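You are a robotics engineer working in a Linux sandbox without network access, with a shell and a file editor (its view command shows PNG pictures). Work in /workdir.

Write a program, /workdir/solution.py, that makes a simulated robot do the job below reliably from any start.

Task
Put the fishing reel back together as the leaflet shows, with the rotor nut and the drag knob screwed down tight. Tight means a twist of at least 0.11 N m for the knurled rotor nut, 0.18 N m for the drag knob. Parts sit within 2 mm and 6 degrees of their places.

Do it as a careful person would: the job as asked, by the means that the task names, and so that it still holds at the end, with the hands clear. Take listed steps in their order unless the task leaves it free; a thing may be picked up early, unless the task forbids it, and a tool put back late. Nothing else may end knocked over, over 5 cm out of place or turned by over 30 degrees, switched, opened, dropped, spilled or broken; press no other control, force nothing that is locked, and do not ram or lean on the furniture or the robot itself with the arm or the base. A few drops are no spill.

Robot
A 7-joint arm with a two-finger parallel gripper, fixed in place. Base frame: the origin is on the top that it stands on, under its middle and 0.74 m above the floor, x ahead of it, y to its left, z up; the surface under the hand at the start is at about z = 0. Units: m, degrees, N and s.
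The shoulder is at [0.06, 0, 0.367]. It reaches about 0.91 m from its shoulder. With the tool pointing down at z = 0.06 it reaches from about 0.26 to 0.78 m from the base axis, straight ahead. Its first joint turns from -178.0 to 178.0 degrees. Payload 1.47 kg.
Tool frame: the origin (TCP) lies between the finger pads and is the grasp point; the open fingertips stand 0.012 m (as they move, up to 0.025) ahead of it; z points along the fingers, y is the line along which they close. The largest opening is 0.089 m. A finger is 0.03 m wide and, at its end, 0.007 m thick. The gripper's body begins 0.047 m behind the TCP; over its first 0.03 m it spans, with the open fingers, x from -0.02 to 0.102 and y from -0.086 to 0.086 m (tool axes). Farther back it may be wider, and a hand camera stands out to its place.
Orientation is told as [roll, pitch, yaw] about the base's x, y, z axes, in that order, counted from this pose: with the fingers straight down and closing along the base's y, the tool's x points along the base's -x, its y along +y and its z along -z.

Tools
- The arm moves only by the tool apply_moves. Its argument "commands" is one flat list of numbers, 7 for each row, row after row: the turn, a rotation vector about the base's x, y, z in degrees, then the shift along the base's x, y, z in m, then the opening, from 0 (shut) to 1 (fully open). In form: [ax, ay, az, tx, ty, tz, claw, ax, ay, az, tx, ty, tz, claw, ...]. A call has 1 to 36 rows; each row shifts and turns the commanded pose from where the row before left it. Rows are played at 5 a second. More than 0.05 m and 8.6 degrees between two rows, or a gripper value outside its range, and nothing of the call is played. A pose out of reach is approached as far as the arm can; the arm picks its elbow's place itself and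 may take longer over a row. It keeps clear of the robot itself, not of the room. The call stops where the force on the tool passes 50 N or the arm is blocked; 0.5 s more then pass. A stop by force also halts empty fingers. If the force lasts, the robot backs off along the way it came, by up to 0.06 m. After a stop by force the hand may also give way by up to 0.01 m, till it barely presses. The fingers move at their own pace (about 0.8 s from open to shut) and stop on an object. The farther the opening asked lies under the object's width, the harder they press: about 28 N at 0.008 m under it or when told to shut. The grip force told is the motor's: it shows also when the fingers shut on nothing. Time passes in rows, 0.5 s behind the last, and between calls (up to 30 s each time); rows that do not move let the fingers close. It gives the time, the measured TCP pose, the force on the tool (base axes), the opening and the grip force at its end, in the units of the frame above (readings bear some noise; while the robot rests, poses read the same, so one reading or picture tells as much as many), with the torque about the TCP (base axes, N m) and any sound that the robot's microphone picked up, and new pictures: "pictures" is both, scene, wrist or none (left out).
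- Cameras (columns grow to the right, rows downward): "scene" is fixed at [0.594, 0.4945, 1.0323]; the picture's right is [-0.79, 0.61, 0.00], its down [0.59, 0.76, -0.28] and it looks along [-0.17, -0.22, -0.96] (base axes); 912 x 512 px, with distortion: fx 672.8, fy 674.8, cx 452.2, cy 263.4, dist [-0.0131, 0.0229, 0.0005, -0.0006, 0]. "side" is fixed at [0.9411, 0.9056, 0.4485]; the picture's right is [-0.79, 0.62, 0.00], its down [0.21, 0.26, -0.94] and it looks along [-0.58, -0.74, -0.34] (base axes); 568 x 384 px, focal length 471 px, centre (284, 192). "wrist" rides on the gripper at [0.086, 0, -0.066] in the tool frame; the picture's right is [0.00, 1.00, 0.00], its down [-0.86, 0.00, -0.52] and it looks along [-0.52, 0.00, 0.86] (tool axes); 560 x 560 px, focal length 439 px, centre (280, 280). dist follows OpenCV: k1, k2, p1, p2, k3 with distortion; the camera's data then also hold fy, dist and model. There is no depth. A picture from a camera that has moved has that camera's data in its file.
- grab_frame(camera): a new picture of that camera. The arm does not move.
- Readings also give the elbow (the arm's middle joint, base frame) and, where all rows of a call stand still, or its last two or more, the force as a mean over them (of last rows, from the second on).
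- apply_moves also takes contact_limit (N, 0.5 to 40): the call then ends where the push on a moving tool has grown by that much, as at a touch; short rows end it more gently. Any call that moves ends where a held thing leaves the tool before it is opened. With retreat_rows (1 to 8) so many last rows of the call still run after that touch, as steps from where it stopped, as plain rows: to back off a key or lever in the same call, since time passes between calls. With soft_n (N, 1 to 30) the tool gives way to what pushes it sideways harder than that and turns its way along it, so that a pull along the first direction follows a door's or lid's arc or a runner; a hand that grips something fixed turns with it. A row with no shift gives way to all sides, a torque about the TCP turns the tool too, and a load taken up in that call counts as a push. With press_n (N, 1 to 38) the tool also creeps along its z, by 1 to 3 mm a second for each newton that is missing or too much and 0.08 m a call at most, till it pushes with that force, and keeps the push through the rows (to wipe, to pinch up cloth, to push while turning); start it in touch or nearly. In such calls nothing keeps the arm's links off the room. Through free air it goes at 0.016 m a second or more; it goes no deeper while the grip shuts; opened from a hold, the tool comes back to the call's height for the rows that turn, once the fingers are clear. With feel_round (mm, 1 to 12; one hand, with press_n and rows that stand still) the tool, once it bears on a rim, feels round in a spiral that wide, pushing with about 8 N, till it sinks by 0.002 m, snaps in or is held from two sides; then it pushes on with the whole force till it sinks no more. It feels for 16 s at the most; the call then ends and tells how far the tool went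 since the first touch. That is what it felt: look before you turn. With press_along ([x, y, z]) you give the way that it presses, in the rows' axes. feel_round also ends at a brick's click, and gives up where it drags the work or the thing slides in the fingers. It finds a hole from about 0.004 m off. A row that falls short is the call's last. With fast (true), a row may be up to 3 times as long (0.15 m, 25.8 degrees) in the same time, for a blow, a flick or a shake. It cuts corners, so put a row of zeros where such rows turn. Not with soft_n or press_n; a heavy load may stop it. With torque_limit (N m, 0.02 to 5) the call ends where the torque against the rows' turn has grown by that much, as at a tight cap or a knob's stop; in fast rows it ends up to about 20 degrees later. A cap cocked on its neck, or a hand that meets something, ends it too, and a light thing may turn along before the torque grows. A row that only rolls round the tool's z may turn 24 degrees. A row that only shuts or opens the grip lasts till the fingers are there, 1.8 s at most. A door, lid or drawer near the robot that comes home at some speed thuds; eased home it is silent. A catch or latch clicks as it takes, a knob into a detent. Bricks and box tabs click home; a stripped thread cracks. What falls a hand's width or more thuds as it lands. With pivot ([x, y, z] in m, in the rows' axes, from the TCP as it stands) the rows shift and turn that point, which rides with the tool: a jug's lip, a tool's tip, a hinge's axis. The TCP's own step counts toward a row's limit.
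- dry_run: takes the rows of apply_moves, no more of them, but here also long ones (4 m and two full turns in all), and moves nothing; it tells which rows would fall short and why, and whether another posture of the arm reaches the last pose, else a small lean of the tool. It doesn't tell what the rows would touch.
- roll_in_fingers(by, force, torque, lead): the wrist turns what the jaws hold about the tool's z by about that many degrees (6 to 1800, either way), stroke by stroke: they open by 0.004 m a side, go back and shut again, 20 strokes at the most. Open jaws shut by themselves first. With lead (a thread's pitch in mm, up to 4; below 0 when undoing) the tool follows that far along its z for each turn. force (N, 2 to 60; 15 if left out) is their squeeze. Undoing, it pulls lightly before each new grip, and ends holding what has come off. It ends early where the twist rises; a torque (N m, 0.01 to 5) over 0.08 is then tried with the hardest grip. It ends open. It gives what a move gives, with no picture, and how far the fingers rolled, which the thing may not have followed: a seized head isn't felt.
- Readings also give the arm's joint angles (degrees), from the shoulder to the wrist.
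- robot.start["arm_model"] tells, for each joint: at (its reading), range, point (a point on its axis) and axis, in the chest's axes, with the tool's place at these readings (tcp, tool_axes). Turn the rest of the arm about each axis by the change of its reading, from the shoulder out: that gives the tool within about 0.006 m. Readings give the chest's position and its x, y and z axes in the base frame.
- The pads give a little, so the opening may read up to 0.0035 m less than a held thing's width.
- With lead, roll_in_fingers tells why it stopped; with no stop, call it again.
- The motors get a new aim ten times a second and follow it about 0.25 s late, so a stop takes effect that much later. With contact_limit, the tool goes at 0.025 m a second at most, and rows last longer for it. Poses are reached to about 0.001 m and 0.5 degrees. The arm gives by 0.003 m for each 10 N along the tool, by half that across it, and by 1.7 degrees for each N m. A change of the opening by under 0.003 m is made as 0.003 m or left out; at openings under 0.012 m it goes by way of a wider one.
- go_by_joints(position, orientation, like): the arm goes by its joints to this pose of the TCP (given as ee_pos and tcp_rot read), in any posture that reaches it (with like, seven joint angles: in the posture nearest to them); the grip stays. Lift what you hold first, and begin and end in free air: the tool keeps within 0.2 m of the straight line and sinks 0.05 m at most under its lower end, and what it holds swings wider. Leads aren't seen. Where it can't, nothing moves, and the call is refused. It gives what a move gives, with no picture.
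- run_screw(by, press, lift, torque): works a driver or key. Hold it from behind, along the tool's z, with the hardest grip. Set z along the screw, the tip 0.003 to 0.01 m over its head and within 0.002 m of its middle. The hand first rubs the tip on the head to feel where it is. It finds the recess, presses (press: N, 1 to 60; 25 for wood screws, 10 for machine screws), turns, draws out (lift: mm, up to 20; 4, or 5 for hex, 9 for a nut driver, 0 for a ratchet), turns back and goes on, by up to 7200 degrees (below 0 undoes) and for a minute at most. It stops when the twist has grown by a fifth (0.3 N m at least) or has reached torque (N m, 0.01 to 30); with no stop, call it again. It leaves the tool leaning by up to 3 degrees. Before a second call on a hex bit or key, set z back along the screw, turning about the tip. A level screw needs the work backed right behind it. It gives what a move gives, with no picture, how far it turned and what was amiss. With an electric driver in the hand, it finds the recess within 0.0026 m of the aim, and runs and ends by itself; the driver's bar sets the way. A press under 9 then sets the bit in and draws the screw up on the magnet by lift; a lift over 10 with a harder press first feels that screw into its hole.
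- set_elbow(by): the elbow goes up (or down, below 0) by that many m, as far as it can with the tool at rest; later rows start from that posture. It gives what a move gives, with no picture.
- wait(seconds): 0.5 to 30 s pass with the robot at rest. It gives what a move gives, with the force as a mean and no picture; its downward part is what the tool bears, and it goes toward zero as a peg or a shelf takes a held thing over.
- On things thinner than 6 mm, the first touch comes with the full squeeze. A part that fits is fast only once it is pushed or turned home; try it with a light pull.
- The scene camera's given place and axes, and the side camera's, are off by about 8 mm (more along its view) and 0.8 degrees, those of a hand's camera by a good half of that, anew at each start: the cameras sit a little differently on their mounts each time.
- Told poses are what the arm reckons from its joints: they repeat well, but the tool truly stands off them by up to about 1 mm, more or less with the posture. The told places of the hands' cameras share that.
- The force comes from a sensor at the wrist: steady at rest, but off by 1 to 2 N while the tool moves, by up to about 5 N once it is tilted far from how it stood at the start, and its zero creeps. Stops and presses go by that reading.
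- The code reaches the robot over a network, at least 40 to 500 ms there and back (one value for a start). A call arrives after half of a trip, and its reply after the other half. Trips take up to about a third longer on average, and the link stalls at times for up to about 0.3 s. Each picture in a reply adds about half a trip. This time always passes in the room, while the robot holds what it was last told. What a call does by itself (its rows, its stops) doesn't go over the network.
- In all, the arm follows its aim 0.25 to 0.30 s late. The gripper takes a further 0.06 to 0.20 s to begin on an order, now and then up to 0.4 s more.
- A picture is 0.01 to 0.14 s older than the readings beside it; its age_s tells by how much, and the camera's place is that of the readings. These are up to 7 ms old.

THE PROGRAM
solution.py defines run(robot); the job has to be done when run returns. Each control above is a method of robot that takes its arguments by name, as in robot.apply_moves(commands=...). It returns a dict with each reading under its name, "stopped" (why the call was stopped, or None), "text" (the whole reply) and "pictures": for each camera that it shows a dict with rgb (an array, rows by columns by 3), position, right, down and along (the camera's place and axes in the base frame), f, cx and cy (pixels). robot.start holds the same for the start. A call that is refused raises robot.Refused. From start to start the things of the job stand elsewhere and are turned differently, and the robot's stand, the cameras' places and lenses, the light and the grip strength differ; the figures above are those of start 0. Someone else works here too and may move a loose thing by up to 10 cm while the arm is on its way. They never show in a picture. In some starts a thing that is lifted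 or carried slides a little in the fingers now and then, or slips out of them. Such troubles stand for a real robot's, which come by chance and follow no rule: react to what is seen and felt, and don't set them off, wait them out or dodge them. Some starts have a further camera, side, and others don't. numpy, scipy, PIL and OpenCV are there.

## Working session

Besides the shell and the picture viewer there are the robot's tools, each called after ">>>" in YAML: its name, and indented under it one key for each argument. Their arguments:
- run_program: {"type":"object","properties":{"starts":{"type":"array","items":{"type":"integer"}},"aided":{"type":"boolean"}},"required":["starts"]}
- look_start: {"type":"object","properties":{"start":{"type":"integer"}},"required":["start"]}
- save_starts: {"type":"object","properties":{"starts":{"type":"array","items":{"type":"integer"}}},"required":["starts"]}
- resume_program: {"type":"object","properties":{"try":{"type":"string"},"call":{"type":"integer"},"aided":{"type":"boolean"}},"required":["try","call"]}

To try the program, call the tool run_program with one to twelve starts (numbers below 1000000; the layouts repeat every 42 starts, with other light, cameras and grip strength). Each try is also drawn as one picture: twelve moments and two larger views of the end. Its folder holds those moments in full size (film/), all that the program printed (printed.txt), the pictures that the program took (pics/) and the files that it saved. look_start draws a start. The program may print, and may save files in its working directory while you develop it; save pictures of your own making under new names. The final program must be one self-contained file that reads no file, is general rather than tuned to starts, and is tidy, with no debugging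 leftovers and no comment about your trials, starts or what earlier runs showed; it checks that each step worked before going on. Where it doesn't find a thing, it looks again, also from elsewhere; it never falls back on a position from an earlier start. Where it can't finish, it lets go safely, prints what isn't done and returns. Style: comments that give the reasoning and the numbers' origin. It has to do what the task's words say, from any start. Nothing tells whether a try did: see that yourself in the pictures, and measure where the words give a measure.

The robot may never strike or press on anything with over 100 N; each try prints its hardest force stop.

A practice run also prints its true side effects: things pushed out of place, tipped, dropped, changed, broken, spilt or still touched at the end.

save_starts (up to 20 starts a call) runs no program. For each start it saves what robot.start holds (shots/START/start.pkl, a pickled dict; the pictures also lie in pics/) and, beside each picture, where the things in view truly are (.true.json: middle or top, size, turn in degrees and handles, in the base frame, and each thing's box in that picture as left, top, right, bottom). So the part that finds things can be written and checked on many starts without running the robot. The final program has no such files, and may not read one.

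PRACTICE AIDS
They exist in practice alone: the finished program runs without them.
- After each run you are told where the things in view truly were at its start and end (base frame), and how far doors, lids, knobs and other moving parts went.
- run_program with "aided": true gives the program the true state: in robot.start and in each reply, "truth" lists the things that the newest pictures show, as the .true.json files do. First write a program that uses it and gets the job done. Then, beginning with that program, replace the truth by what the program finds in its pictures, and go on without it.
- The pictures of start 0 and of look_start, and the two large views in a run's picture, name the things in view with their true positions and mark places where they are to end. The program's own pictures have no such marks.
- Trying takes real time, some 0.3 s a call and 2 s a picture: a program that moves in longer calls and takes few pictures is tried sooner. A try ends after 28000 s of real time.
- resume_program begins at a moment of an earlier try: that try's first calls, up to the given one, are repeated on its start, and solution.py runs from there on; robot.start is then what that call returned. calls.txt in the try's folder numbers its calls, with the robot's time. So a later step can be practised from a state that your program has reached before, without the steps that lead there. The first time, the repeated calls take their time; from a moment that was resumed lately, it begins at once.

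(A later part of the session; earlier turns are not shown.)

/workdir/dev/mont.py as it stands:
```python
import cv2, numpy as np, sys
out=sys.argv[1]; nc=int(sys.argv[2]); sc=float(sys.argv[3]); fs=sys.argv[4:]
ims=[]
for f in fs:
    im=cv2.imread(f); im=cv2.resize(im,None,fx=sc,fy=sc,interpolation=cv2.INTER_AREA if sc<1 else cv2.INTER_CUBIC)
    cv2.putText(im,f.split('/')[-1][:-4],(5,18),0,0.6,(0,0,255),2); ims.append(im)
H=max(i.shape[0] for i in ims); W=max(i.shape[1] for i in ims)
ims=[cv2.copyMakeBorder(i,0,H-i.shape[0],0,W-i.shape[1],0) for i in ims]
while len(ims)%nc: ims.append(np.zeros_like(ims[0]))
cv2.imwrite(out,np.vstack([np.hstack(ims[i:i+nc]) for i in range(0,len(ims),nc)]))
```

```bash
cd /workdir && cat src/40_arm.py src/50_plan.py
```

```text
# ------------------------------------------------------------------ the arm and its hand

FULL = 0.0889                               # widest opening
DOWN = np.diag([-1.0, 1.0, -1.0])           # the tool's axes when it reads [0, 0, 0]
LENS = np.array([0.086, 0.0, -0.066])       # the hand camera's place and line of sight in the tool's frame
SIGHT = np.array([-0.517, 0.0, 0.856])


class Trouble(Exception):
    """A step didn't work out; the job looks again and may try once more."""


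def tool_at(p, yaw, lean=0.0):
    """The tool, pointing down. The camera looks toward the heading yaw, the fingers close
    across it, and lean tips them about their closing line toward the camera's side."""
    return Pose(p, about_z(yaw) @ about_y(lean) @ DOWN)


def yaw_of(tool):
    return heading(tool.R[:, 1]) - 90.0


def fingertip(opening):
    """How far the fingertips stand ahead of the TCP: they swing on 55 mm links, 12 mm ahead when open."""
    across = 0.035465 - (FULL - opening) / 2
    return np.sqrt(0.055 ** 2 - across ** 2) - 0.03004


def hand_balls(opening):
    """The hand as balls in the tool's frame: (centres, radii). The fingertips' corners are exact."""
    half, tip = opening / 2 / MM, fingertip(opening) / MM
    finger = [(x, half + y, tip, 0) for x in (-15.5, -8, 0, 8, 15.5) for y in (0, 7)]
    finger += [(x, half + 3.5, tip - z, 3.5) for x in (-12, -6, 0, 6, 12) for z in (4, 11, 18, 26, 35)]
    finger += [(x, half + 10, tip - z, 4) for x in (-5, 5) for z in (15, 23, 31, 39)]
    finger += [(0, half + y, tip - z, 10) for y, z in ((8, 46), (20, 58), (32, 74), (32, 88))]
    finger += [(0, 24, -75, 28), (0, 15, -105, 36), (0, 15, -135, 38), (0, 50, -165, 18)]
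    balls = np.array(finger + [(x, -y, z, r) for x, y, z, r in finger]
                     + [(0, 0, -170, 45), (0, 0, -205, 48), (90, 0, -75, 21), (72, 0, -92, 15), (54, 0, -108, 15)])
    return balls[:, :3] * MM, balls[:, 3] * MM


def finger_screen(opening):
    """The fingers as the hand camera sees them, a little too big."""
    half, tip = opening / 2 / MM, fingertip(opening) / MM
    return Model('fingers', 'black', (0, 0, -20), 110, 0, [
        Block(x, (side * (half + y0), side * (half + y1)), (tip - z0, tip - z1), 'black') for side in (-1, 1)
        for x, y0, y1, z0, z1 in (((-16.5, 16.5), -0.5, 9, 42, -1), ((-11, 11), 7, 16, 45, 8), ((-10, 10), 0, 45, 80, 38))])


class Arm:
    """Moves and readings. Rows are steps from the last commanded pose, so that pose (aim) is
    kept here; stepping from the measured one would add the joints' scatter each time."""

    def __init__(self, robot):
        self.robot, self.reading = robot, robot.start
        self.aim, self.opening = self.pose, FULL
        chain, chest = robot.start['arm_model'], np.array(robot.start['chest position'])
        self.zero, self.limits = np.array(chain['at']), np.array(chain['range'])
        self.points, self.axes = np.array(chain['point']) + chest, np.array(chain['axis'])
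        self.axes /= np.linalg.norm(self.axes, axis=1)[:, None]
        self.tool = Pose(chain['tcp'] + chest, Rotation.from_matrix(np.array(chain['tool_axes']).T).as_matrix())
        self.foot = self.points[0] * (1, 1, 0)

    @property
    def pose(self):
        R = Rotation.from_euler('xyz', self.reading['tcp_rot'], degrees=True).as_matrix()
        return Pose(self.reading['ee_pos'], R @ DOWN)

    @property
    def width(self):
        return self.reading['gripper_width']

    def easy_yaw(self, p):
        """The yaw at which the last joint stands in the middle of its range."""
        return heading(p - self.foot) + 180.0

    def twist(self, tool):
        return wrap(yaw_of(tool) - self.easy_yaw(tool.p))

    def chain(self, joints):
        """The tool's pose, and a point on and the direction of each joint's axis."""
        link, points, axes = Pose(), [], []
        for point, axis, by in zip(self.points, self.axes, np.radians(joints - self.zero)):
            points.append(link.out(point))
            axes.append(link.R @ axis)
            R = turn(axis * by)
            link = link @ Pose(point - R @ point, R)
        return link @ self.tool, np.array(points), np.array(axes)

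    def posture(self, tool, near=None):
        """Joint angles for a pose with the elbow up, or None. It keeps off the joints' ends and, by
        about 6 mm, off the full stretch, which the elbow joint reaches at 23 degrees."""
        joints = np.array([heading(tool.p - self.foot), 20, 0, 110, 0, 50, -self.twist(tool)] if near is None else near)
        free = np.array([1, 1, 0, 1, 1, 1, 1])
        for _ in range(25):
            now, points, axes = self.chain(joints)
            miss = np.r_[tool.p - now.p, 0.3 * rotvec_of(tool.R @ now.R.T)]
            if norm(miss) < 0.3 * MM:
                inside = (joints > self.limits[:, 0] + 4).all() and (joints < self.limits[:, 1] - 4).all()
                return joints if inside and joints[3] > 37 else None
            slope = np.vstack([np.cross(axes, now.p - points).T, 0.3 * axes.T]) * free
            step = np.degrees(slope.T @ np.linalg.solve(slope @ slope.T + 1e-4 * np.eye(6), miss))
            joints = joints + step * min(1.0, 25 / np.abs(step).max())
        return None

    def link_balls(self, joints):
        """The forearm and the wrist as balls."""
        points = self.chain(joints)[1]
        return np.vstack([np.linspace(points[3], points[4], 7), points[6]]), np.array([0.075] * 6 + [0.06] * 2)

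    def line(self, start, goal, step, turn_step=8.0):
        """Poses on the straight way to goal. The yaw goes the way round that the last joint allows."""
        twist, twisting = self.twist(start), self.twist(goal) - self.twist(start)
        lean, end_lean = (rotvec_of(about_z(-yaw_of(t)) @ t.R @ DOWN) for t in (start, goal))
        count = max(1, int(np.ceil(norm(goal.p - start.p) / step)))
        while True:
            poses = []
            for part in np.arange(count + 1) / count:
                p = start.p + part * (goal.p - start.p)
                yaw = self.easy_yaw(p) + twist + part * twisting
                poses.append(Pose(p, about_z(yaw) @ turn(lean + part * (end_lean - lean)) @ DOWN))
            most = max(np.degrees(norm(rotvec_of(b.R @ a.R.T))) for a, b in zip(poses, poses[1:]))
            if most <= turn_step:
                return poses[1:]
            count = max(count + 1, int(count * most / turn_step))

    def play(self, poses, pictures=None, **options):
        """Go through these poses, one to a row. Gives why the arm stopped early, or None."""
        for first in range(0, len(poses), 36):
            path, rows = [self.aim], []
            for pose in poses[first:first + 36]:
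                # The robot rounds each row, so what is rounded off goes into the next one.
                spin = np.degrees(rotvec_of(pose.R @ path[-1].R.T)).round(2)
                shift = (pose.p - path[-1].p).round(4)
                rows.append([*spin, *shift, self.opening / FULL])
                path.append(Pose(path[-1].p + shift, turn(np.radians(spin)) @ path[-1].R))
            if pictures and first + 36 >= len(poses):
                options['pictures'] = pictures
            self.reading = self.robot.apply_moves(commands=[float(x) for row in rows for x in row], **options)
            now, stopped = self.pose, self.reading['stopped']
            self.aim = self.reached(path, now) if stopped else path[-1]
            if norm(now.p - self.aim.p) > 3 * MM or norm(rotvec_of(now.R @ self.aim.R.T)) > 0.04:
                self.aim = now
                return stopped or 'the arm fell short'
            if stopped:
                return stopped
        return None

    @staticmethod
    def reached(path, now):
        """The point of a path where a stopped call has left the commanded pose: the one nearest to the tool."""
        def step(a, b):
            return np.r_[b.p - a.p, 0.1 * rotvec_of(b.R @ a.R.T)]

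        spots = []
        for a, b in zip(path, path[1:]):
            way = step(a, b)
            way *= np.clip(step(a, now) @ way / (way @ way + 1e-12), 0, 1)
            spots.append(Pose(a.p + way[:3], turn(10 * way[3:]) @ a.R))
        return min(spots, key=lambda spot: norm(step(spot, now)))

    def move(self, goal, step=0.03, **options):
        return self.play(self.line(self.aim, goal, step), **options)

    def set_jaws(self, opening):
        self.opening = float(np.clip(opening, 0.0, FULL))
        return self.play([self.aim] * 2)

    def swing(self, goal):
        """Go to a pose by the joints, into the posture with the elbow up. An elbow that stands
        far out to the side comes up in stages, else the hand would dip on the way."""
        start, end, origin = np.array(self.reading['joint angles']), self.posture(goal), self.pose.p
        count = 1 + int(abs(start[2]) // 40)
        for stage in range(1, count + 1):
            like = start + (end - start) * stage / count
            via = goal
            if stage < count:
                via = tool_at(origin + (goal.p - origin) * stage / count, yaw_of(self.chain(like)[0]))
            angles = Rotation.from_matrix(via.R @ DOWN).as_euler('xyz', degrees=True)
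            try:
                self.reading = self.robot.go_by_joints(position=via.p.tolist(), orientation=angles.tolist(),
                                                       like=like.tolist())
            except self.robot.Refused:
                continue
        self.aim = goal if norm(self.pose.p - goal.p) < 3 * MM else self.pose


# ------------------------------------------------------------------ planning

HOVER = 0.11        # over a grasp, this puts the thing in the middle of the picture, 0.2 m from the lens
ROOM = 1.5 * MM     # least gap between the hand and other things: three times the arm's scatter


class Planner:
    """Chooses grasps and ways among the things whose poses are in places."""

    def __init__(self, arm, places):
        self.arm, self.places = arm, places

    def around(self, *but):
        return [(model, pose) for model, pose in self.places.items() if model not in but]

    def room(self, tool, opening, things, rise=0.0):
        """The gap that the hand keeps at a pose and on its way straight up from there;
        below zero also where the arm can't reach these poses."""
        centres, radii = hand_balls(opening)
        least = gap(things, tool.out(centres), radii)
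        for by in {0.0, rise}:
            joints = self.arm.posture(tool.raised(by)) if least > 0 else None
            if joints is None:
                return -1.0
            least = min(least, gap(things, *self.arm.link_balls(joints)))
        for by in np.arange(0.012, rise + 0.01, 0.012):
            least = min(least, gap(things, tool.out(centres) + UP * by, radii))
        return least

    def in_sight(self, tool, point, things):
        eye = tool.out(LENS)
        return first_hit(things, eye, (point - eye)[None] / norm(point - eye))[0][0] > norm(point - eye) - 0.005

    def grasp_shapes(self, model, pose):
        """(cost, tool pose) of the ways to take a thing between the pads. Leaning lengthens the
        reach; holding it off the pads' middle gets them past a neighbour, or their corner off the bench."""
        how = HANDLING[model]
        tip, level = fingertip(how.width), pose.p[2] + (how.depth + how.top) / 2
        floor = ROOM if pose.p[2] < 0.005 else 0.0
        for lean, offset in itertools.product((0, 8, -8, 16, -16, 24, -24, 32, -32, 40), (0, 5, -5, 8, -8, 11, -11)):
            cos, sin = np.cos(np.radians(lean)), np.sin(np.radians(lean))
            corner = (15.5 * abs(sin) - offset * sin) * MM
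            bite = min((how.top - how.depth) / 2 * cos, (level - floor - corner) / cos)
            if bite < min(1.5 * MM, (how.top - how.depth) / 2 * cos) or abs(offset) * MM + bite * abs(sin) > 0.0125:
                continue
            for yaw, along in itertools.product(how.yaws or range(0, 360, 15), how.spots):
                tool = tool_at((0, 0, 0), pose.yaw + yaw, lean)
                spot = np.r_[pose.out((along * MM, 0, 0))[:2], level]
                tool = tool.shifted(spot - tool.out((offset * MM, 0, tip - bite)))
                yield abs(lean) + abs(offset) + abs(along) / 2 + abs(self.arm.twist(tool)) / 30, tool

    def grasp(self, model, pose, suits=lambda held: True):
        """The best grasp as (tool pose, opening on the way there), or None.
        suits tells whether the thing, held so, can be put where it is to go."""
        how, things = HANDLING[model], self.around(model)
        best = (np.inf, None)
        for cost, tool in sorted(self.grasp_shapes(model, pose), key=lambda shape: shape[0]):
            if cost >= best[0]:
                break
            for slack, extra in ((how.slack, 0), (2.5 * MM, 6)):
                opening = min(FULL, how.width + 2 * slack)
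                room = self.room(tool, opening, things, HOVER)
                total = cost + extra + 4 * max(0.0, 5 - room / MM)
                if room >= ROOM and total < best[0]:
                    total += 0 if self.in_sight(tool.raised(HOVER), pose.out(model.middle), things) else 15
                    if total < best[0] and suits(tool.inverse() @ pose):
                        best = (total, (tool, opening))
        return best[1]

    def release(self, model, held):
        """The pose, on the shaft, at which to let go of a part that lies in the hand as held: on its
        landing, or as near to it as the fingers can follow. None if they can't get it on the shaft."""
        how, reel, things = HANDLING[model], self.places[REEL], self.around(model)
        opening, best = min(FULL, how.width + 2 * OPENING), (np.inf, None)
        for yaw in (0,) if model is ROTOR else range(0, 360, 15):
            for z in np.arange(how.landing, how.engaged + 1e-6, 0.5 * MM):
                goal = upright(reel.p + UP * z, reel.yaw + yaw)
                tool = goal @ held.inverse()
                cost = (z - how.landing) / MM + abs(self.arm.twist(tool)) / 40
                if cost >= best[0]:
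                    break
                if self.room(tool, opening, things) >= ROOM and self.room(tool, opening, things, TIP + 0.035 - z) >= ROOM:
                    best = (cost, goal)
        return best[1]

    def lookout(self, point):
        """A tool pose from which the hand camera sees a point from about 0.25 m, or None."""
        things = self.around()
        for lean, twist in itertools.product((20, 0, 40, -20), (0, 50, -50, 100, -100, 150, -150)):
            tool = tool_at((0, 0, 0), self.arm.easy_yaw(point) + twist, lean)
            tool = tool.shifted(point - tool.out(LENS + 0.25 * SIGHT))
            if self.room(tool, FULL, things) > 0.02 and self.in_sight(tool, point + UP * 0.03, things):
                return tool
        return None

    def route(self, goal, step, load=None):
        """Poses from the present one to goal, as low as the things on the way allow, or None.
        load is (model, its pose in the tool's frame) for a thing in the hand."""
        arm, start = self.arm, self.arm.aim
        centres, radii = hand_balls(max(arm.width, arm.opening))
        things = self.around()
        if load:
            things = self.around(load[0], *((FIBRE, STEEL) if load[0] is REST else ()))
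            centres, radii = np.vstack([centres, load[1].out(load[0].middle)]), np.r_[radii, load[0].radius]
        margin = min([0.018] + [gap(things, end.out(centres), radii) - MM for end in (start, goal)])

        def free(corners):
            joints = None
            for tool in (t for a, b in zip(corners, corners[1:]) for t in arm.line(a, b, 0.015)):
                joints = arm.posture(tool, joints) if gap(things, tool.out(centres), radii) >= margin else None
                if joints is None or gap(things, *arm.link_balls(joints)) < 0.005:
                    return False
            return True

        def easier(tool):
            out = (tool.p - arm.foot) * (1, 1, 0)
            return tool.shifted(out * (np.clip(norm(out), 0.36, 0.6) / norm(out) - 1))

        for height in (0.0, 0.1, 0.15, 0.21, 0.25, 0.3, 0.36, 0.42):
            tops = [end.at_height(max(height, end.p[2])) for end in (start, goal)]
            for corners in ([start, *tops, goal], [start, *map(easier, tops), goal]):
                if free(corners):
                    return [t for a, b in zip(corners, corners[1:]) if a is not b for t in arm.line(a, b, step)]
        return None
```

```bash
cd /workdir && cat dev/lib.py dev/e2.py dev/t3.py dev/mk.sh dev/t6.py; ls dev runs
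```

```text
import glob,json,pickle,sys,os,time
for _f in sorted(glob.glob('/workdir/src/*.py')): exec(compile(open(_f).read(),_f,'exec'))
np.set_printoptions(precision=4,suppress=True,linewidth=170)
def pic(f):
    j=json.load(open(f[:-4]+'.json')); j['rgb']=cv2.imread(f)[:,:,::-1].copy(); return j
def start(s): return pickle.load(open(f'/workdir/shots/{s}/start.pkl','rb'))
def sheet(ims,nc,f='/workdir/dev/m.png'):
    H=max(i.shape[0] for i in ims); W=max(i.shape[1] for i in ims)
    ims=[cv2.copyMakeBorder(np.ascontiguousarray(i),0,H-i.shape[0],0,W-i.shape[1],0) for i in ims]
    while len(ims)%nc: ims.append(ims[0]*0)
    cv2.imwrite(f,np.vstack([np.hstack(ims[i:i+nc]) for i in range(0,len(ims),nc)]))
NAMES={'reel rotor':ROTOR,'click gear':GEAR,'reel spool':SPOOL,'fiber drag washer':FIBRE,'steel drag washer':STEEL,'knurled rotor nut':NUT,'drag knob':KNOB,'washer rest':REST,'leaflet':LEAFLET}
def true_pose(t):
    m=NAMES[t['name']]; c=np.array(t['centre'],float); c[2]=t['foot_top_z'][0]; y=t['yaw']
    if m is ROTOR: y-=90; c-=about_z(y)[:,0]*0.007
    if m is LEAFLET: y-=90; c+=about_z(y)[:,0]*0.0965
    return m,upright(c,y)
def truth(s):
    t={}
    for ss in (s%42, s%42+42):
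      for c in ('scene','wrist','side'):
        try:
            for x in json.load(open(f'/workdir/shots/{ss}/pics/000_{c}.true.json'))['things']:
                if x['name'] in NAMES: m,p=true_pose(x); t.setdefault(m,p)
        except FileNotFoundError as e: pass
    if FIBRE in t and STEEL in t and REST not in t:
        t[REST]=upright((t[FIBRE].p+t[STEEL].p)*[.5,.5,0],t[FIBRE].yaw)
    return t
def draw(im,v,m,p,col=(255,0,255),z=1,o=(0,0)):
    for s in m.solids:
        import copy
        s=copy.copy(s)
        if isinstance(s,Rod): P=np.linspace(s.a,s.a+s.span,5)
        else: s.sharp='tbh' if getattr(s,'bore',1) else 'tb'; P=s.edges(p.into(v.camera.p))[0]
        for u in (v.project(p.out(P))-o)*z:
            if np.abs(u).max()<5000: cv2.circle(im,tuple((u*16).astype(int)),8,col,-1,cv2.LINE_AA,4)
def bgr(v,g=1.0): return np.ascontiguousarray((255*(v.rgb/255)**g).astype(np.uint8)[:,:,::-1])
_s=start(0); _v=View(_s['pictures']['wrist']); CAM_IN_TOOL=tool_at(_s['ee_pos'],0).inverse()@_v.told
def wview(f,mount=Pose(),w=FULL):
    v=View(pic(f),mount); v.tool=v.told@CAM_IN_TOOL.inverse(); v.screens=[(finger_screen(w),v.tool)]; v.name=f; return v
def over(v,m,p,around=[],size=None,z=2,g=0.7):
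    P,uv,n=outline(v,m,p,around); im=bgr(v,g)
    if size is None: o=np.zeros(2); S=v.size
    else: o=(v.project(p.out(m.middle))-size).round(); S=np.array([2*size]*2)
    im=cv2.warpAffine(im,np.array([[z,0,-o[0]*z],[0,z,-o[1]*z]],float),tuple(int(x*z) for x in S),flags=cv2.INTER_CUBIC)
    for u in (uv-o)*z: cv2.circle(im,tuple((u*16).astype(int)),14,(255,0,255),-1,cv2.LINE_AA,4)
    return im
def fm(m): return f'{(m.p*1000).round(2)} {np.degrees(rotvec_of(m.R)).round(2)}'

def run(robot):
    arm=Arm(robot); scene=View(robot.start['pictures']['scene'])
    aim=scene.on_level(scene.c,0); az=heading(aim-arm.foot)
    arm.swing(tool_at(arm.foot+about_z(az)@[0.45,0,0.40],az+180,30))
    def look(p='wrist'):
        arm.play([arm.aim],pictures=p); print(arm.reading['time_s'],np.round(arm.reading['joint angles']),((arm.pose.p-arm.aim.p)*1000).round(1))
        return View(arm.reading['pictures']['wrist'],Pose(),[(finger_screen(arm.width),arm.pose)])
    v=look('both'); f=search(v,REEL,aim,0.35,[],most=8); print([(round(a,2),p.p.round(3),round(p.yaw)) for a,p in f[:3]]); reel=f[0][1]
    e=arm.easy_yaw(reel.p)
    for tw in (0,-120,120):
        t=tool_at((0,0,0),e+tw); t=t.shifted(reel.out((-0.02,0,0.07))-t.out(LENS+0.28*SIGHT))
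        print(arm.move(t,0.04)); look()
    for tw in (90,0,-90):
        print(arm.move(tool_at(reel.p+UP*0.2,e+tw),0.04)); look()
exec(open('/workdir/dev/lib.py').read())
sys.path.insert(0,'dev'); import cal
out={}
for d in sorted(glob.glob('runs/014_*')):
    t0=time.time(); fs=sorted(glob.glob(d+'/pics/*wrist.png'))[1:]; V=[wview(f) for f in fs]
    reel=search(V[0],REEL,V[0].on_level(V[0].c,0),0.35,[],most=8)[0][1]
    def calib(V,mount):
        starts=[]; q=[]
        for v in V:
            v.camera=v.told@mount
            s,p=best_match(v,REEL,reel,[],0.015,swing=8); p=snap(v,REEL,p,[],7,np.arange(-4,4.1,1)); p,sh,_=fit([v],REEL,p,[],(5,5,4,.5,.5,3)); starts.append(p); q.append(round(sh,2))
        p=upright(np.mean([s.p for s in starts],0)*(1,1,0),starts[0].yaw)
        p,sh,mount=fit(V,REEL,p,[],(10,10,0.5,0,0,5),starts=starts,mount=mount)
        return p,sh,mount,q
    p,sh,m,q=calib(V[1:],Pose())
    print(d[9:],(p.p*1000).round(2),round(p.yaw,2),round(sh,2),fm(m),q,round(time.time()-t0,1))
    out[d]=(p.p,p.R,m.p,m.R)
    if len(sys.argv)>1:
        for sub in (V[1:4],V[4:]):
            p2,sh,m2,q=calib(sub,Pose()); print('    ',((p2.p-p.p)*1000).round(2),fm(m.inverse()@m2))
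        c=cal.calib([cal.load(f) for f in fs],0); print('     sift',fm(m.inverse()@Pose(c[:3],turn(c[3:]))))
    for v in V: v.camera=v.told@m
    if d.endswith('start0'): sheet([over(v,REEL,p,z=1) for v in V[1:]],3)
pickle.dump(out,open('dev/cal14.pkl','wb'))
cd /workdir; cat src/*.py $@ > solution.py; python3 -m pyflakes solution.py 2>/dev/null; python3 -c "import ast;ast.parse(open('solution.py').read())"; wc -l solution.py
exec(open('/workdir/dev/lib.py').read())
R=pickle.load(open('dev/reels.pkl','rb')); R[27]=(np.array([.36885,-.12712,0]),47.5)
class Rb: pass
def lean_of(t): return round(np.degrees(np.arcsin(-(about_z(-yaw_of(t))@t.R[:,2])[0])))
for s in (map(int,sys.argv[1:]) if len(sys.argv)>1 else range(42)):
    rb=Rb(); rb.start=start(s); a=Arm(rb); T=truth(s); reel=upright(*R[s])
    if s!=27:
        v=View(rb.start['pictures']['scene']); d=[]
        for m in (ROTOR,SPOOL,GEAR,NUT,KNOB):
            f=[p for sc,p in search(v,m,T[m].p,0.05,[],most=1) if sc>0.65]
            if f: d.append((T[m].p-f[0].p,1/(norm(T[m].p-reel.p)+0.02)**2))
        reel=reel.shifted(np.average([x for x,w in d],0,[w for x,w in d]))
    P={STAND:Pose(),REEL:reel,**T}; pl=Planner(a,P); o=f'{s}:'; t0=time.time()
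    for m in ORDER:
        g=pl.grasp(m,P[m],lambda h:pl.release(m,h) is not None); r=norm((P[m].p-a.foot)[:2])
        if g is None:
            o+=f' {m.name[:5]}!!(r={r:.2f})'
            if m is FIBRE or m is STEEL:
                g=pl.grasp(REST,P[REST]); o+='[rest %s]'%(g and lean_of(g[0]))
        else:
            t,op=g; h=t.inverse()@P[m]; rel=pl.release(m,h); room=pl.room(t,op,pl.around(m),HOVER); off=t.into(P[m].p+UP*(HANDLING[m].top+HANDLING[m].depth)/2)[0]
            if lean_of(t) or abs(off)>.001 or room<0.004: o+=f' {m.name[:5]}(r={r:.2f} l{lean_of(t)} o{off*1000:.0f} g{room*1000:.1f} z+{(rel.p[2]-HANDLING[m].landing)*1000:.0f})'
            elif s==0: o+=f' {m.name[:5]}(z+{(rel.p[2]-HANDLING[m].landing)*1000:.1f})'
        P[m]=reel.raised(HANDLING[m].seat)
    print(o,f'{time.time()-t0:.1f}s',flush=True)
dev:
base.py
cal.py
cal14.pkl
col0.py
dims.py
e1.py
e2.py
e3.py
eng.py
last.sh
lib.py
m.png
m1.py
m2.png
m2.py
m3.py
m4.py
mk.sh
mont.py
reels.pkl
sheet.py
sheet0.png
sheet12.png
sheet24.png
sheet36.png
t1.py
t2.py
t3.py
t4.py
t5.py
t6.py
truth.py

runs:
002_start1
005_start0
006_start0
007_start0
008_start0
009_start0
010_start0
011_start0
012_start0
013_start0
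014_start0
014_start10
014_start11
014_start18
014_start2
014_start23
014_start27
014_start38
014_start39
014_start51
014_start8
014_start9
015_start0
```

```bash
cd /workdir && cat dev/e3.py; cat dev/last.sh; cat dev/truth.py; cat shots/0/pics/000_scene.true.json | head -60; ls runs/015_start0; cat runs/015_start0/printed.txt | tail -30
```

```text
def run(robot):
    arm=Arm(robot)
    P=tool_at((0.48,0.18,0.25),200); 
    def raw(rows,tag):
        arm.reading=robot.apply_moves(commands=[float(x) for r in rows for x in r]); print(tag,((arm.pose.p-P.p)*1000).round(1),np.round(arm.reading['tcp_rot'],2),np.round(arm.reading['joint angles']))
    arm.swing(P)
    raw([[0,0,0,0.00004,0.00014,0,1]]*36,'tiny 1.44 5.04')
    raw([[0,0,0,0.00004,0.00014,0,1]]*36,'tiny 2.88 10.08')
    arm.swing(P)
    raw([[0,0,0.04,0,0,0,1]]*36,'tiny rot 1.44')
    arm.swing(P)
    for i in range(3):
        raw([[0,0,8,0,0,0,1]]*15,'+120'); raw([[0,0,-8,0,0,0,1]]*30,'-240'); raw([[0,0,8,0,0,0,1]]*15,'+120')
    arm.swing(P)
    for i in range(2):
        raw([[0,0,20,0,0,0,1]]*6,'+120'); raw([[0,0,-20,0,0,0,1]]*12,'-240'); raw([[0,0,20,0,0,0,1]]*6,'+120')
    arm.swing(P)
    for i in range(3):
        raw([[0,0,8,0.004,0,0,1]]*15,'+120 x60'); raw([[0,0,0,0,0,0,1]],'still'); raw([[0,0,-8,-0.004,0,0,1]]*15,'-120');raw([[0,0,0,0,0,0,1]],'still')
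cd /workdir; d=$(ls -d runs/* | tail -1); echo $d; cat $d/printed.txt | cut -c1-${1:-400}; tail -1 $d/calls.txt; python3 dev/mont.py dev/m.png 4 0.7 $(ls $d/pics/*wrist.png | tail -n +2)
import json,pickle,numpy as np
def truth(s):
    t={}
    for ss in (s, s+42, s-42):
      for c in ('scene','wrist','side'):
        try:
            for x in json.load(open(f'/workdir/shots/{ss}/pics/000_{c}.true.json'))['things']: t.setdefault(x['name'],x)
        except Exception as e: pass
    return t
if __name__=='__main__':
  for s in range(42):
    t=truth(s)
    o=[]
    for n,x in t.items():
        if n in('leaflet','washer rest'): continue
        c=np.array(x['centre'][:2])-[0.06,0]; r=np.linalg.norm(c); az=np.degrees(np.arctan2(c[1],c[0]))
        if r>0.68 or r<0.25: o.append(f"{n[:9]} r={r:.3f} az={az:.0f} rel={(x['yaw']-az+90)%180-90:.0f}")
    print(s,len(t),o)
  print({(n,tuple(x['size'])) for s in range(42) for n,x in truth(s).items()})
{"time_s": 0.0, "things": [{"name": "reel rotor", "centre": [0.507, 0.344, 0.021], "size": [0.082, 0.062, 0.043], "yaw": 81.0, "tilt": 0, "foot_top_z": [0.0, 0.043], "box": [407, 314, 450, 370]}, {"name": "click gear", "centre": [0.675, 0.376, 0.004], "size": [0.022, 0.022, 0.008], "yaw": 101.0, "tilt": 0, "foot_top_z": [0.0, 0.008], "box": [342, 426, 359, 441]}, {"name": "reel spool", "centre": [0.138, 0.258, 0.023], "size": [0.058, 0.058, 0.045], "yaw": -60.0, "tilt": 0, "foot_top_z": [0.0, 0.045], "box": [557, 142, 598, 186]}, {"name": "fiber drag washer", "centre": [0.642, 0.132, 0.02], "size": [0.025, 0.025, 0.003], "yaw": -156.0, "tilt": 0, "foot_top_z": [0.018, 0.021], "box": [265, 282, 282, 297]}, {"name": "steel drag washer", "centre": [0.69, 0.153, 0.02], "size": [0.025, 0.025, 0.003], "yaw": -156.0, "tilt": 0, "foot_top_z":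 [0.018, 0.021], "box": [247, 311, 264, 327]}, {"name": "knurled rotor nut", "centre": [0.57, 0.108, 0.006], "size": [0.021, 0.021, 0.011], "yaw": -123.0, "tilt": 0, "foot_top_z": [0.0, 0.011], "box": [298, 245, 313, 260]}, {"name": "drag knob", "centre": [0.37, 0.201, 0.011], "size": [0.042, 0.042, 0.022], "yaw": 40.0, "tilt": 0, "foot_top_z": [0.0, 0.022], "box": [429, 210, 456, 236]}, {"name": "leaflet", "centre": [0.627, -0.05, 0.133], "size": [0.42, 0.193, 0.265], "yaw": -175.0, "tilt": 0, "foot_top_z": [0.0, 0.265], "box": [-17, 9, 359, 330]}]}calls.txt
film
film.png
pics
printed.txt
solution.py
tiny 1.44 5.04 [-0.1  3.1 -0.4] [ 0.000e+00  1.000e-01 -1.601e+02] [ 21.   3.   2. 127.  -0.  50.   4.]
tiny 2.88 10.08 [ 0.7  6.8 -0.3] [ 0.000e+00  1.000e-01 -1.601e+02] [ 22.   4.   2. 126.  -0.  50.   4.]
tiny rot 1.44 [-0.3 -0.4  0.2] [ 0.000e+00  1.000e-01 -1.586e+02] [ 21.   3.   2. 127.  -0.  50.   2.]
+120 [-0.3 -0.3 -0.1] [  0.1   0.2 -40. ] [  17.    3.    6.  127.   -0.   50. -117.]
-240 [ 0.   0.4 -0.5] [-0.1  0.2 79.7] [ 22.   3.   1. 127.  -0.  50. 124.]
+120 [-0.6  0.1  0. ] [ 0.0e+00  1.0e-01 -1.6e+02] [ 18.   3.   5. 127.  -0.  50.   4.]
+120 [0.1 0.3 0.4] [  0.1   0.2 -40.1] [  14.    3.    9.  127.   -0.   50. -116.]
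-240 [-0.1  0.2 -0.2] [ 0.   0.2 80. ] [ 20.   3.   4. 127.  -0.  50. 124.]
+120 [0.  0.3 0.2] [ 0.0e+00  1.0e-01 -1.6e+02] [ 16.   3.   7. 127.  -0.  50.   4.]
+120 [ 0.3 -0.2 -0.3] [  0.1   0.2 -40.1] [  12.    3.   11.  127.   -0.   50. -116.]
-240 [ 0.  -0.3 -0.3] [ 0.1  0.1 80. ] [ 18.   3.   5. 127.  -0.  50. 123.]
+120 [-0.1  0.1  0.3] [ 1.0e-01  0.0e+00 -1.6e+02] [ 15.   3.   9. 127.  -1.  50.   4.]
+120 [-0.1 -0.2  0.1] [  0.2   0.1 -39.8] [  11.    3.   12.  127.   -1.   50. -117.]
-240 [-0.3  0.  -0.3] [ 0.1  0.  79.9] [ 17.   3.   6. 127.  -0.  50. 124.]
+120 [ 0.4 -0.4 -0.5] [   0.2    0.  -159.8] [ 14.   3.  10. 127.  -1.  50.   4.]
+120 [-0.4 -0.2 -0.3] [  0.2   0.  -40. ] [  10.    3.   13.  127.   -1.   50. -116.]
-240 [-0.1  0.4 -0.3] [ 0.   0.  79.8] [ 17.   3.   7. 127.  -0.  50. 124.]
+120 [ 0.   0.3 -0.5] [ 0.000e+00 -1.000e-01 -1.599e+02] [ 13.   3.  10. 127.  -1.  50.   4.]
+120 x60 [59.9  0.   0.5] [ -0.1   0.  -39.9] [   4.   13.   17.  114.   -5.   53. -116.]
still [59.6  0.   0.2] [ -0.1   0.  -40.1] [   4.   13.   17.  114.   -5.   53. -116.]
-120 [0.4 0.2 0.1] [   0.     0.2 -160. ] [ 13.   3.  10. 127.  -1.  50.   4.]
still [0.6 0.2 0. ] [ 0.000e+00  1.000e-01 -1.598e+02] [ 13.   3.  10. 127.  -1.  50.   4.]
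+120 x60 [59.9  0.4  0.3] [ -0.2   0.1 -39.7] [   4.   14.   17.  114.   -5.   54. -116.]
still [60.   0.2 -0.1] [ -0.2   0.1 -39.9] [   4.   14.   17.  114.   -5.   54. -116.]
-120 [-0.2  0.   0. ] [ 0.000e+00  1.000e-01 -1.601e+02] [ 13.   3.  11. 127.  -1.  50.   4.]
still [0.1 0.  0.1] [ 0.0e+00  1.0e-01 -1.6e+02] [ 13.   3.  11. 127.  -1.  50.   4.]
+120 x60 [60.  -0.3  0.2] [ -0.2   0.1 -40.1] [   4.   14.   17.  114.   -5.   54. -116.]
still [60.1 -0.3  0.3] [ -0.2   0.1 -40. ] [   4.   14.   17.  114.   -5.   54. -116.]
-120 [-0.2  0.6  0.2] [ 0.000e+00  1.000e-01 -1.603e+02] [ 13.   3.  11. 127.  -1.  50.   4.]
still [0.  0.5 0.2] [ 0.000e+00  1.000e-01 -1.601e+02] [ 13.   3.  11. 127.  -1.  50.   4.]
```

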